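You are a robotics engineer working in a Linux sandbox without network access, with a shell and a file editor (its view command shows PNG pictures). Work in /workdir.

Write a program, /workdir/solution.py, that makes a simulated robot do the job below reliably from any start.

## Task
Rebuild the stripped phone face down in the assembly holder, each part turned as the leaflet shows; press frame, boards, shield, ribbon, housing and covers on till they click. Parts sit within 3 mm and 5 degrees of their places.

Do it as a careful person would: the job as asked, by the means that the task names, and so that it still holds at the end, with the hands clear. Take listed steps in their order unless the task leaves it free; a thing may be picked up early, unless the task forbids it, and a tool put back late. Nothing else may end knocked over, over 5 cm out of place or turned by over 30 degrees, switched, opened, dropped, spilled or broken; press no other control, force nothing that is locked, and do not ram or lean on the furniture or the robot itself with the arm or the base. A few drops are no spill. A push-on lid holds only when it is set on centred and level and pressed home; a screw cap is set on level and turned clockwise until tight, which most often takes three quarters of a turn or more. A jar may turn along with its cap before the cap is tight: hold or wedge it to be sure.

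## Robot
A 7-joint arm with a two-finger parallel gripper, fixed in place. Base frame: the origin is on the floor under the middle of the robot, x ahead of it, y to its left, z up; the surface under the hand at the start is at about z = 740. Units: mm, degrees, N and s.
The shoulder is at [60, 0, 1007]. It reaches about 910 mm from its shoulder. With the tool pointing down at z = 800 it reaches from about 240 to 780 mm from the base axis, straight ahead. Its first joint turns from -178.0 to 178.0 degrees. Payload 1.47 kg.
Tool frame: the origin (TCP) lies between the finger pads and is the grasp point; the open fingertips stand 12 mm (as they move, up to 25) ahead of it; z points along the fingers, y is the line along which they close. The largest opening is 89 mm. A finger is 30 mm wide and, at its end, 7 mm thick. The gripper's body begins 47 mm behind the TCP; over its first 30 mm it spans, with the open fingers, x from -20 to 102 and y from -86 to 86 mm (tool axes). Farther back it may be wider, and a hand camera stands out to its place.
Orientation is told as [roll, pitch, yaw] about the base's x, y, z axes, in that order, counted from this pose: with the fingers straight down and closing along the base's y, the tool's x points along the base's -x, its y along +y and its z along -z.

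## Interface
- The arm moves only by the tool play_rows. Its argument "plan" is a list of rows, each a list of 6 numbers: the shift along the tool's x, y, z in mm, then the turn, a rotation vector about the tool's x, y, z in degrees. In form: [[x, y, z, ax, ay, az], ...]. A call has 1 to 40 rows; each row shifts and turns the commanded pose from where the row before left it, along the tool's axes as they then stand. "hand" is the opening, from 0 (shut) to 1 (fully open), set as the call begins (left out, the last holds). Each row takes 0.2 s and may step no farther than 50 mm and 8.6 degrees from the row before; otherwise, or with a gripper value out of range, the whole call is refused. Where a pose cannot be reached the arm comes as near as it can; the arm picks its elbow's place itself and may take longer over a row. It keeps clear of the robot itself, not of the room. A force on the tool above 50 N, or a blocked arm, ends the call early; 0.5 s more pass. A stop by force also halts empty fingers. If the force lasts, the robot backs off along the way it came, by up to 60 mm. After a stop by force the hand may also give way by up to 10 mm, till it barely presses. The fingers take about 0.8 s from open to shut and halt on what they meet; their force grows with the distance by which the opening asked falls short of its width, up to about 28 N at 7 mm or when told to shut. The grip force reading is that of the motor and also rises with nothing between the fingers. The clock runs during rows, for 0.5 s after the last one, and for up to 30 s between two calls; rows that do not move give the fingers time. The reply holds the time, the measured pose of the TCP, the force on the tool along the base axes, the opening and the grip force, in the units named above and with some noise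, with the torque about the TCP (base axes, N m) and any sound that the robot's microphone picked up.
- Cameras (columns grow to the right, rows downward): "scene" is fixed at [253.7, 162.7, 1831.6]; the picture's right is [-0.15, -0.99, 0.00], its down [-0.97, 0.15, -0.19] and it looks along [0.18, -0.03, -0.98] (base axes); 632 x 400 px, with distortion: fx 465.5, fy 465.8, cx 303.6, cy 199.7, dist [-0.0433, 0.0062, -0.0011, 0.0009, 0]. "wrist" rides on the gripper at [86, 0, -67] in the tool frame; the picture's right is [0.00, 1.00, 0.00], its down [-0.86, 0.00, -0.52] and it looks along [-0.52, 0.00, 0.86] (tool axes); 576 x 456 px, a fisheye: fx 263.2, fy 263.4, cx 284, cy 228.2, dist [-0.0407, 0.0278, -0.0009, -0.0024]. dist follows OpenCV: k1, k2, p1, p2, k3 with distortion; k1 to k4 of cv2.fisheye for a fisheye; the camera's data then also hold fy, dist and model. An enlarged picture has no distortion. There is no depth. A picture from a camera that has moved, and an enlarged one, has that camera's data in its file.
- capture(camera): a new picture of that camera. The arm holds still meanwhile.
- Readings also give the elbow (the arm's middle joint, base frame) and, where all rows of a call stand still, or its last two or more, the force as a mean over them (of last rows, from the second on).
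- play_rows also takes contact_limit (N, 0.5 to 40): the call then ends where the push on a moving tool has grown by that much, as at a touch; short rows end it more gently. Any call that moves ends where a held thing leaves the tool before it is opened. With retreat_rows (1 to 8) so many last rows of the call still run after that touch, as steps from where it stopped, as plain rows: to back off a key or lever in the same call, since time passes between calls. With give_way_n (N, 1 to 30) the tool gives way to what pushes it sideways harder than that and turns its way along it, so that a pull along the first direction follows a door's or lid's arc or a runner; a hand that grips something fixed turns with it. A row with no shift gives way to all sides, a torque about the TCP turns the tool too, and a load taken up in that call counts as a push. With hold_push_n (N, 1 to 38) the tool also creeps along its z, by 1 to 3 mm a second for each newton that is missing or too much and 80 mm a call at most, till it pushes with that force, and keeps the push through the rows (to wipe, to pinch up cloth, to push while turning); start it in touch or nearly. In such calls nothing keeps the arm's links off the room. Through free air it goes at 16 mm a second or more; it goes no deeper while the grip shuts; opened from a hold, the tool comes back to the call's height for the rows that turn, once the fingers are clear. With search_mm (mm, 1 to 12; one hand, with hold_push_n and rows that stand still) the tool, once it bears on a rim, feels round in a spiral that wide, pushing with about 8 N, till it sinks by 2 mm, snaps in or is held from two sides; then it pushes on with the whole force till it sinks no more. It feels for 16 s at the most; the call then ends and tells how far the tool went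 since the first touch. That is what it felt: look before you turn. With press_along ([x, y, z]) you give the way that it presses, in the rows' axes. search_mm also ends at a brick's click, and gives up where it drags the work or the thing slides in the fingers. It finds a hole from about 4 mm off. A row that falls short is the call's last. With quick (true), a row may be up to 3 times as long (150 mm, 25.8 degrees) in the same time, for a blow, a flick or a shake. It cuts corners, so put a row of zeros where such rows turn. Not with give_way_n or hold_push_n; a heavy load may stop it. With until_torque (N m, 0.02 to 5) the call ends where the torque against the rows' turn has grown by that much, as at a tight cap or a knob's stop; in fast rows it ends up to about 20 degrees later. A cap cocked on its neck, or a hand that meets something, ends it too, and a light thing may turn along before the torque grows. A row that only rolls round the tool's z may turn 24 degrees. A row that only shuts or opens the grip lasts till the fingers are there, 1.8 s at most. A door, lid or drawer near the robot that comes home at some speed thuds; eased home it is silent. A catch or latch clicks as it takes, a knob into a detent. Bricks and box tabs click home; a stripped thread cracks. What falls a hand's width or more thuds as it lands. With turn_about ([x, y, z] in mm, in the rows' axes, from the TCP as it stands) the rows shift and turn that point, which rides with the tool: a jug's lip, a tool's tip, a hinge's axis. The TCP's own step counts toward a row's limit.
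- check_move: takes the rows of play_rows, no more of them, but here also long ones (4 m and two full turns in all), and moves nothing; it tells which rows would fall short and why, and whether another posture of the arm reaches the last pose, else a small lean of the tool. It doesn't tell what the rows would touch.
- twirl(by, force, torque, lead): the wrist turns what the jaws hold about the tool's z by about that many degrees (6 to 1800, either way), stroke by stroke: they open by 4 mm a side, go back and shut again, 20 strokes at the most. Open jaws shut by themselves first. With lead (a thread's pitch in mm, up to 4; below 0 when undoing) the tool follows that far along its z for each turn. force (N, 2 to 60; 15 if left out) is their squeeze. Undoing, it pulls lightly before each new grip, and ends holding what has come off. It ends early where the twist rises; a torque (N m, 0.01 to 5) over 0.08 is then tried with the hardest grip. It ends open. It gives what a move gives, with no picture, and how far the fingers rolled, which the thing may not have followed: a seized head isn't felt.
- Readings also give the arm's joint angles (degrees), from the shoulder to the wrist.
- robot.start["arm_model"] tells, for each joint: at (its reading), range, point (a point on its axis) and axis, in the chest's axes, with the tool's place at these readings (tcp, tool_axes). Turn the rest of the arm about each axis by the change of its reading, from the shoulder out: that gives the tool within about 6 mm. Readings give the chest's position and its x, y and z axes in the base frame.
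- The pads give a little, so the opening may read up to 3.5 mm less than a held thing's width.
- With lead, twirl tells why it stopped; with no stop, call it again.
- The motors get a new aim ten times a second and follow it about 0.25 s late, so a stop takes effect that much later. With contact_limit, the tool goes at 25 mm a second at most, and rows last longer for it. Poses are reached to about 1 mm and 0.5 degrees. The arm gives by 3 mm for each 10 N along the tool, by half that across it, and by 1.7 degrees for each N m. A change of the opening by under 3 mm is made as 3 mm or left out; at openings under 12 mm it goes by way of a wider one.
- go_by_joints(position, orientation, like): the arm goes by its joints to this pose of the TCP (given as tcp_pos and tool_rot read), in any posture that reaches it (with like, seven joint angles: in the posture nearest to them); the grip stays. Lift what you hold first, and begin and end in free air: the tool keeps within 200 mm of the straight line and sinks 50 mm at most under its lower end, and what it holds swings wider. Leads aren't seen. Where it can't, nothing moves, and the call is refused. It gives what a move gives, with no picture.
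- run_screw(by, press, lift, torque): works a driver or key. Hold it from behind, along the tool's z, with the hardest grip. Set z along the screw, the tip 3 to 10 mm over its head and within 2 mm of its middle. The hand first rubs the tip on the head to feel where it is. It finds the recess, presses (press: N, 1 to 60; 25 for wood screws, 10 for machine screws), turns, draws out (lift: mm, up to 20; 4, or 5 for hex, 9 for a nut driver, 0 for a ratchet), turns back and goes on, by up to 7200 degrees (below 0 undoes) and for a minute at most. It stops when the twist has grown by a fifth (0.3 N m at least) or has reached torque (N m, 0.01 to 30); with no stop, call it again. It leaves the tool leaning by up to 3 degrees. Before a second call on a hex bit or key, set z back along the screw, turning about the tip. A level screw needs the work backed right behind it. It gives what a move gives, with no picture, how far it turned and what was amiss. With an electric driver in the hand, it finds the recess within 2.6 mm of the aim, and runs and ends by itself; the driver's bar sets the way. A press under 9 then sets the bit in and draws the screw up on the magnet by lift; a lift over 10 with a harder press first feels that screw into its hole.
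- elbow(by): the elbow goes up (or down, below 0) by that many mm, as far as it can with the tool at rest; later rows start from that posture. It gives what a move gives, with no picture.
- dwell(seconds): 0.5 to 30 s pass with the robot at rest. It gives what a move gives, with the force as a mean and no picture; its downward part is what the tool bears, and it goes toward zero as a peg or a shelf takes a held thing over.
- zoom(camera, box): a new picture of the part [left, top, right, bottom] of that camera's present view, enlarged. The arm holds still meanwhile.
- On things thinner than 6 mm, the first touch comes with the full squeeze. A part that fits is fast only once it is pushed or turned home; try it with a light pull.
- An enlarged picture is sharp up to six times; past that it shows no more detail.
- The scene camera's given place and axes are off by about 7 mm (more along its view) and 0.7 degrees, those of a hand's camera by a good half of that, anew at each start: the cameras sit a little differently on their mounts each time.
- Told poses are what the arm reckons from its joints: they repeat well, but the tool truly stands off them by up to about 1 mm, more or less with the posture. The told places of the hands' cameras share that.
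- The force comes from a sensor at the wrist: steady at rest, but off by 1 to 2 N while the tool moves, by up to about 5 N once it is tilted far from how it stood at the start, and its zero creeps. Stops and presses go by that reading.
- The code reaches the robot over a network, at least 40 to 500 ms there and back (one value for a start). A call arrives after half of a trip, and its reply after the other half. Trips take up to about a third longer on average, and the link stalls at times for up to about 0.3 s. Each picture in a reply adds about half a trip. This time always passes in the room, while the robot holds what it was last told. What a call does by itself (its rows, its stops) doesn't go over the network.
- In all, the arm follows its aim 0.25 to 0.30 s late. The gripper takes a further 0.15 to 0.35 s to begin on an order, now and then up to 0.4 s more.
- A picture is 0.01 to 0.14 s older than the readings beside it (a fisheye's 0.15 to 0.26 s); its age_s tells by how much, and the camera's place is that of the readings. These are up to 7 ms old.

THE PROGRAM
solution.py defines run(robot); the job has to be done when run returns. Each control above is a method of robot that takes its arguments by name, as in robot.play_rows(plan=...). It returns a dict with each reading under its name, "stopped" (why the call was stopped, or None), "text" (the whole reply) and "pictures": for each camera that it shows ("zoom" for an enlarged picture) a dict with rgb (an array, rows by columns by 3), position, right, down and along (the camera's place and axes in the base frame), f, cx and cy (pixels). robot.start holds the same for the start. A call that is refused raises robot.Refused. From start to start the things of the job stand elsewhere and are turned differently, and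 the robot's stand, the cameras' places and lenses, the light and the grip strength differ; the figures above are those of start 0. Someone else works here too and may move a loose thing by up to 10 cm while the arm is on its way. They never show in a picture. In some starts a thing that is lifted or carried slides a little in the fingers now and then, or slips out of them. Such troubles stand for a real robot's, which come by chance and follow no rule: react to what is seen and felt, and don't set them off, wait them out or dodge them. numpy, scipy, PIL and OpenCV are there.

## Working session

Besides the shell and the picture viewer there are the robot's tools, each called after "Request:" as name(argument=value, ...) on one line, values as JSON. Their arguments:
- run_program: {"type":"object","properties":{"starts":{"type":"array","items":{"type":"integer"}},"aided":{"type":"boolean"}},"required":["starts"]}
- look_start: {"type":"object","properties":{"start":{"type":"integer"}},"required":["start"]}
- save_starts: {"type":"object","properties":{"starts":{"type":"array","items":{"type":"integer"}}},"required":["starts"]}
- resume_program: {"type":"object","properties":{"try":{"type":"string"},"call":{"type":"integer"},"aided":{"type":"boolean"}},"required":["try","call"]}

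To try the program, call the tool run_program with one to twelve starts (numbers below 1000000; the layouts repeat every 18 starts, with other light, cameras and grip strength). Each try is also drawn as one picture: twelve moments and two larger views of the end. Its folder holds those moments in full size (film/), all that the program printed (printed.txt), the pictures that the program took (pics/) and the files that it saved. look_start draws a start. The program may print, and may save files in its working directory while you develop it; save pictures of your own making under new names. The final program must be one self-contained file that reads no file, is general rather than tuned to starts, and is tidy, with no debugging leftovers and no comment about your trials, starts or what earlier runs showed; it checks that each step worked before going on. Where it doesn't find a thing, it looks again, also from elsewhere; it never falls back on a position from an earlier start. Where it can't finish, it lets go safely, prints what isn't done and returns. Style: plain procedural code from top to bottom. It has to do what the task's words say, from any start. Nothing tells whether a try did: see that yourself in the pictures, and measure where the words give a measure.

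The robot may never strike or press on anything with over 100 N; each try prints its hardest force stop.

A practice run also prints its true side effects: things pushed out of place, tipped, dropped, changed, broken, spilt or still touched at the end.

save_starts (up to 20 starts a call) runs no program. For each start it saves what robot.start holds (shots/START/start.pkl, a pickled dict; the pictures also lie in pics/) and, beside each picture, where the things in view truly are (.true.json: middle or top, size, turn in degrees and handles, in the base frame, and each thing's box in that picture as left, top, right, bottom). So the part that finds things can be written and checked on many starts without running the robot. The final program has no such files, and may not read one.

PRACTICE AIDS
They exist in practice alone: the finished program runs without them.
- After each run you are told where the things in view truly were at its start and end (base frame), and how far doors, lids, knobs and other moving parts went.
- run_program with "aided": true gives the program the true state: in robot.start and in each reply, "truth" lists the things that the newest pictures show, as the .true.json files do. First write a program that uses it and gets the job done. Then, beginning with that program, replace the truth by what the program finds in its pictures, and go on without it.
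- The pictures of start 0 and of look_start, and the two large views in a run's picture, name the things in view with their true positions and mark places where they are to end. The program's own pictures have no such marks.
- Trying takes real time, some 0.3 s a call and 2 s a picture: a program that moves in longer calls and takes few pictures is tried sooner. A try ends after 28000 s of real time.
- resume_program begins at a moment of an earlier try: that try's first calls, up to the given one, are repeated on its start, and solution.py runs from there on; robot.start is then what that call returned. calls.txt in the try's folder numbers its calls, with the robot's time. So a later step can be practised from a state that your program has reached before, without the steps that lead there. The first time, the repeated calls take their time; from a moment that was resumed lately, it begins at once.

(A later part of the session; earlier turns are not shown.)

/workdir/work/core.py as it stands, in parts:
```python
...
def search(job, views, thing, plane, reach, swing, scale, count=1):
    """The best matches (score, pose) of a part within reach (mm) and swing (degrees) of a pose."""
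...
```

```bash
cd /workdir; ls -d runs/02[0-9]_* runs/03[0-7]_* | tr '\n' ' ' | sed 's/runs\///g' | cut -c1-1500; echo; python3 work/dn.py 020 021 022 023 024 025 026 027 028 | cut -c1-190 | grep -v "^$" | head -60
```

```text
020_start0 021_start0 022_start0 023_start0 024_start0 024_start2 025_start1 025_start10 025_start11 025_start12 025_start13 025_start3 025_start4 025_start5 025_start6 025_start7 025_start8 025_start9 026_start2 027_start0 027_start10 027_start6 028_start14 028_start15 028_start16 028_start17 029_start1 029_start12 029_start16 029_start5 030_start12 031_start1 031_start12 031_start16 032_start12 033_start12 034_start16 034_start4 035_start36 035_start38 035_start39 035_start42 035_start43 035_start44 035_start45 035_start46 035_start47 035_start49 035_start50 035_start51 036_start0 037_start0 037_start1 037_start10 037_start12 037_start13 037_start16 037_start17 037_start5 037_start6 037_start9 
Traceback (most recent call last):
  File "/workdir/work/dn.py", line 18, in <module>
    elif ' guesses ' in l: R[name].append((d[-11:],g,dn,[9]*6));dn=None
                                                   ^
NameError: name 'g' is not defined
```

```bash
cd /workdir; grep -h " down \| placed " runs/025_start3/log.txt | cut -c11-120 | head -8; cat > work/dn2.py <<'E'
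import glob,re,sys,numpy as np,collections
R=collections.defaultdict(list)
for d in sorted(sum((glob.glob('/workdir/runs/%s_*'%r) for r in sys.argv[1:]),[])):
    try:L=open(d+'/log.txt').read().split('\n')
    except: continue
    dn=None
    for l in L:
        m=re.search(r' down .*?\((\S+) (\S+) (\S+) \| (\S+) \| (\S+) (\S+)\)',l)
        if m and 'prod' not in l: dn=list(map(float,m.groups()));continue
        if dn is None: continue
        m=re.search(r' placed ([a-z ]+?) (\d |\S+ |)\((\S+) (\S+) (\S+) \| (\S+) \| (\S+) (\S+)\)',l)
        if m: R[m.group(1)].append((d[-11:],dn,list(map(float,m.groups()[2:]))));dn=None
for n,rs in R.items():
    if not any(k in n for k in('camera','speaker','motor','jack')): continue
    D=np.array([r[1] for r in rs]);P=np.array([r[2] for r in rs])
    bad=(np.hypot(P[:,0],P[:,1])>1.2)|(np.hypot(P[:,4],P[:,5])>4.5)|(P[:,2]>.7)
    print('%-16s n %d bad %d  drop %.1f..%.1f  err sd %.2f %.2f'%(n,len(rs),bad.sum(),*np.percentile(D[:,2],[5,95]),D[:,0].std(),D[:,1].std()),'corr %.2f %.2f'%tuple(np.corrcoef(D[~bad,i],P[~bad,i])[0,1] for i in (0,1)))
    for r,b in zip(rs,bad):
        if b: print('     ',*r)
E
python3 work/dn2.py 020 021 022 023 024 025 026 027 028 | cut -c1-150
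```

```text
 down True (-0.26 0.07 0.58 | -0.12 | -0.0 -0.0) [0.3, -0.6, 0.3]
 placed screen (-0.18 -0.42 0.27 | -0.07 | 0.0 -0.2)
 down False (-0.19 -0.16 2.19 | -0.08 | 0.0 0.4) [0.4, -0.6, -0.1]
 placed frame (0.18 -0.03 1.62 | -0.12 | 0.0 0.1)
 down False (-0.33 0.10 3.85 | -0.02 | -0.2 0.3) [0.9, -0.4, 0.6]
 placed large board (-0.02 0.09 0.31 | 0.18 | -0.6 -0.2)
 down False (-0.04 0.17 4.03 | 0.01 | -0.0 -0.4) [0.6, -1.0, 0.5]
 placed small board (0.03 0.11 1.57 | 0.26 | -0.2 -0.1)
loudspeaker      n 12 bad 3  drop 1.3..2.4  err sd 0.19 0.18 corr 0.72 0.64
      /022_start0 [-0.14, 0.48, 1.66, 0.07, -1.1, -1.4] [-0.34, 0.34, 1.38, -0.74, 5.5, 0.2]
      025_start13 [0.05, 0.27, 1.27, 0.33, -0.1, -0.1] [0.09, 0.08, 0.74, 0.18, 0.2, 0.1]
      /025_start9 [0.25, 0.4, 2.56, -0.27, -0.2, 0.1] [-0.32, 0.03, 1.02, -0.45, 0.1, 0.3]
```

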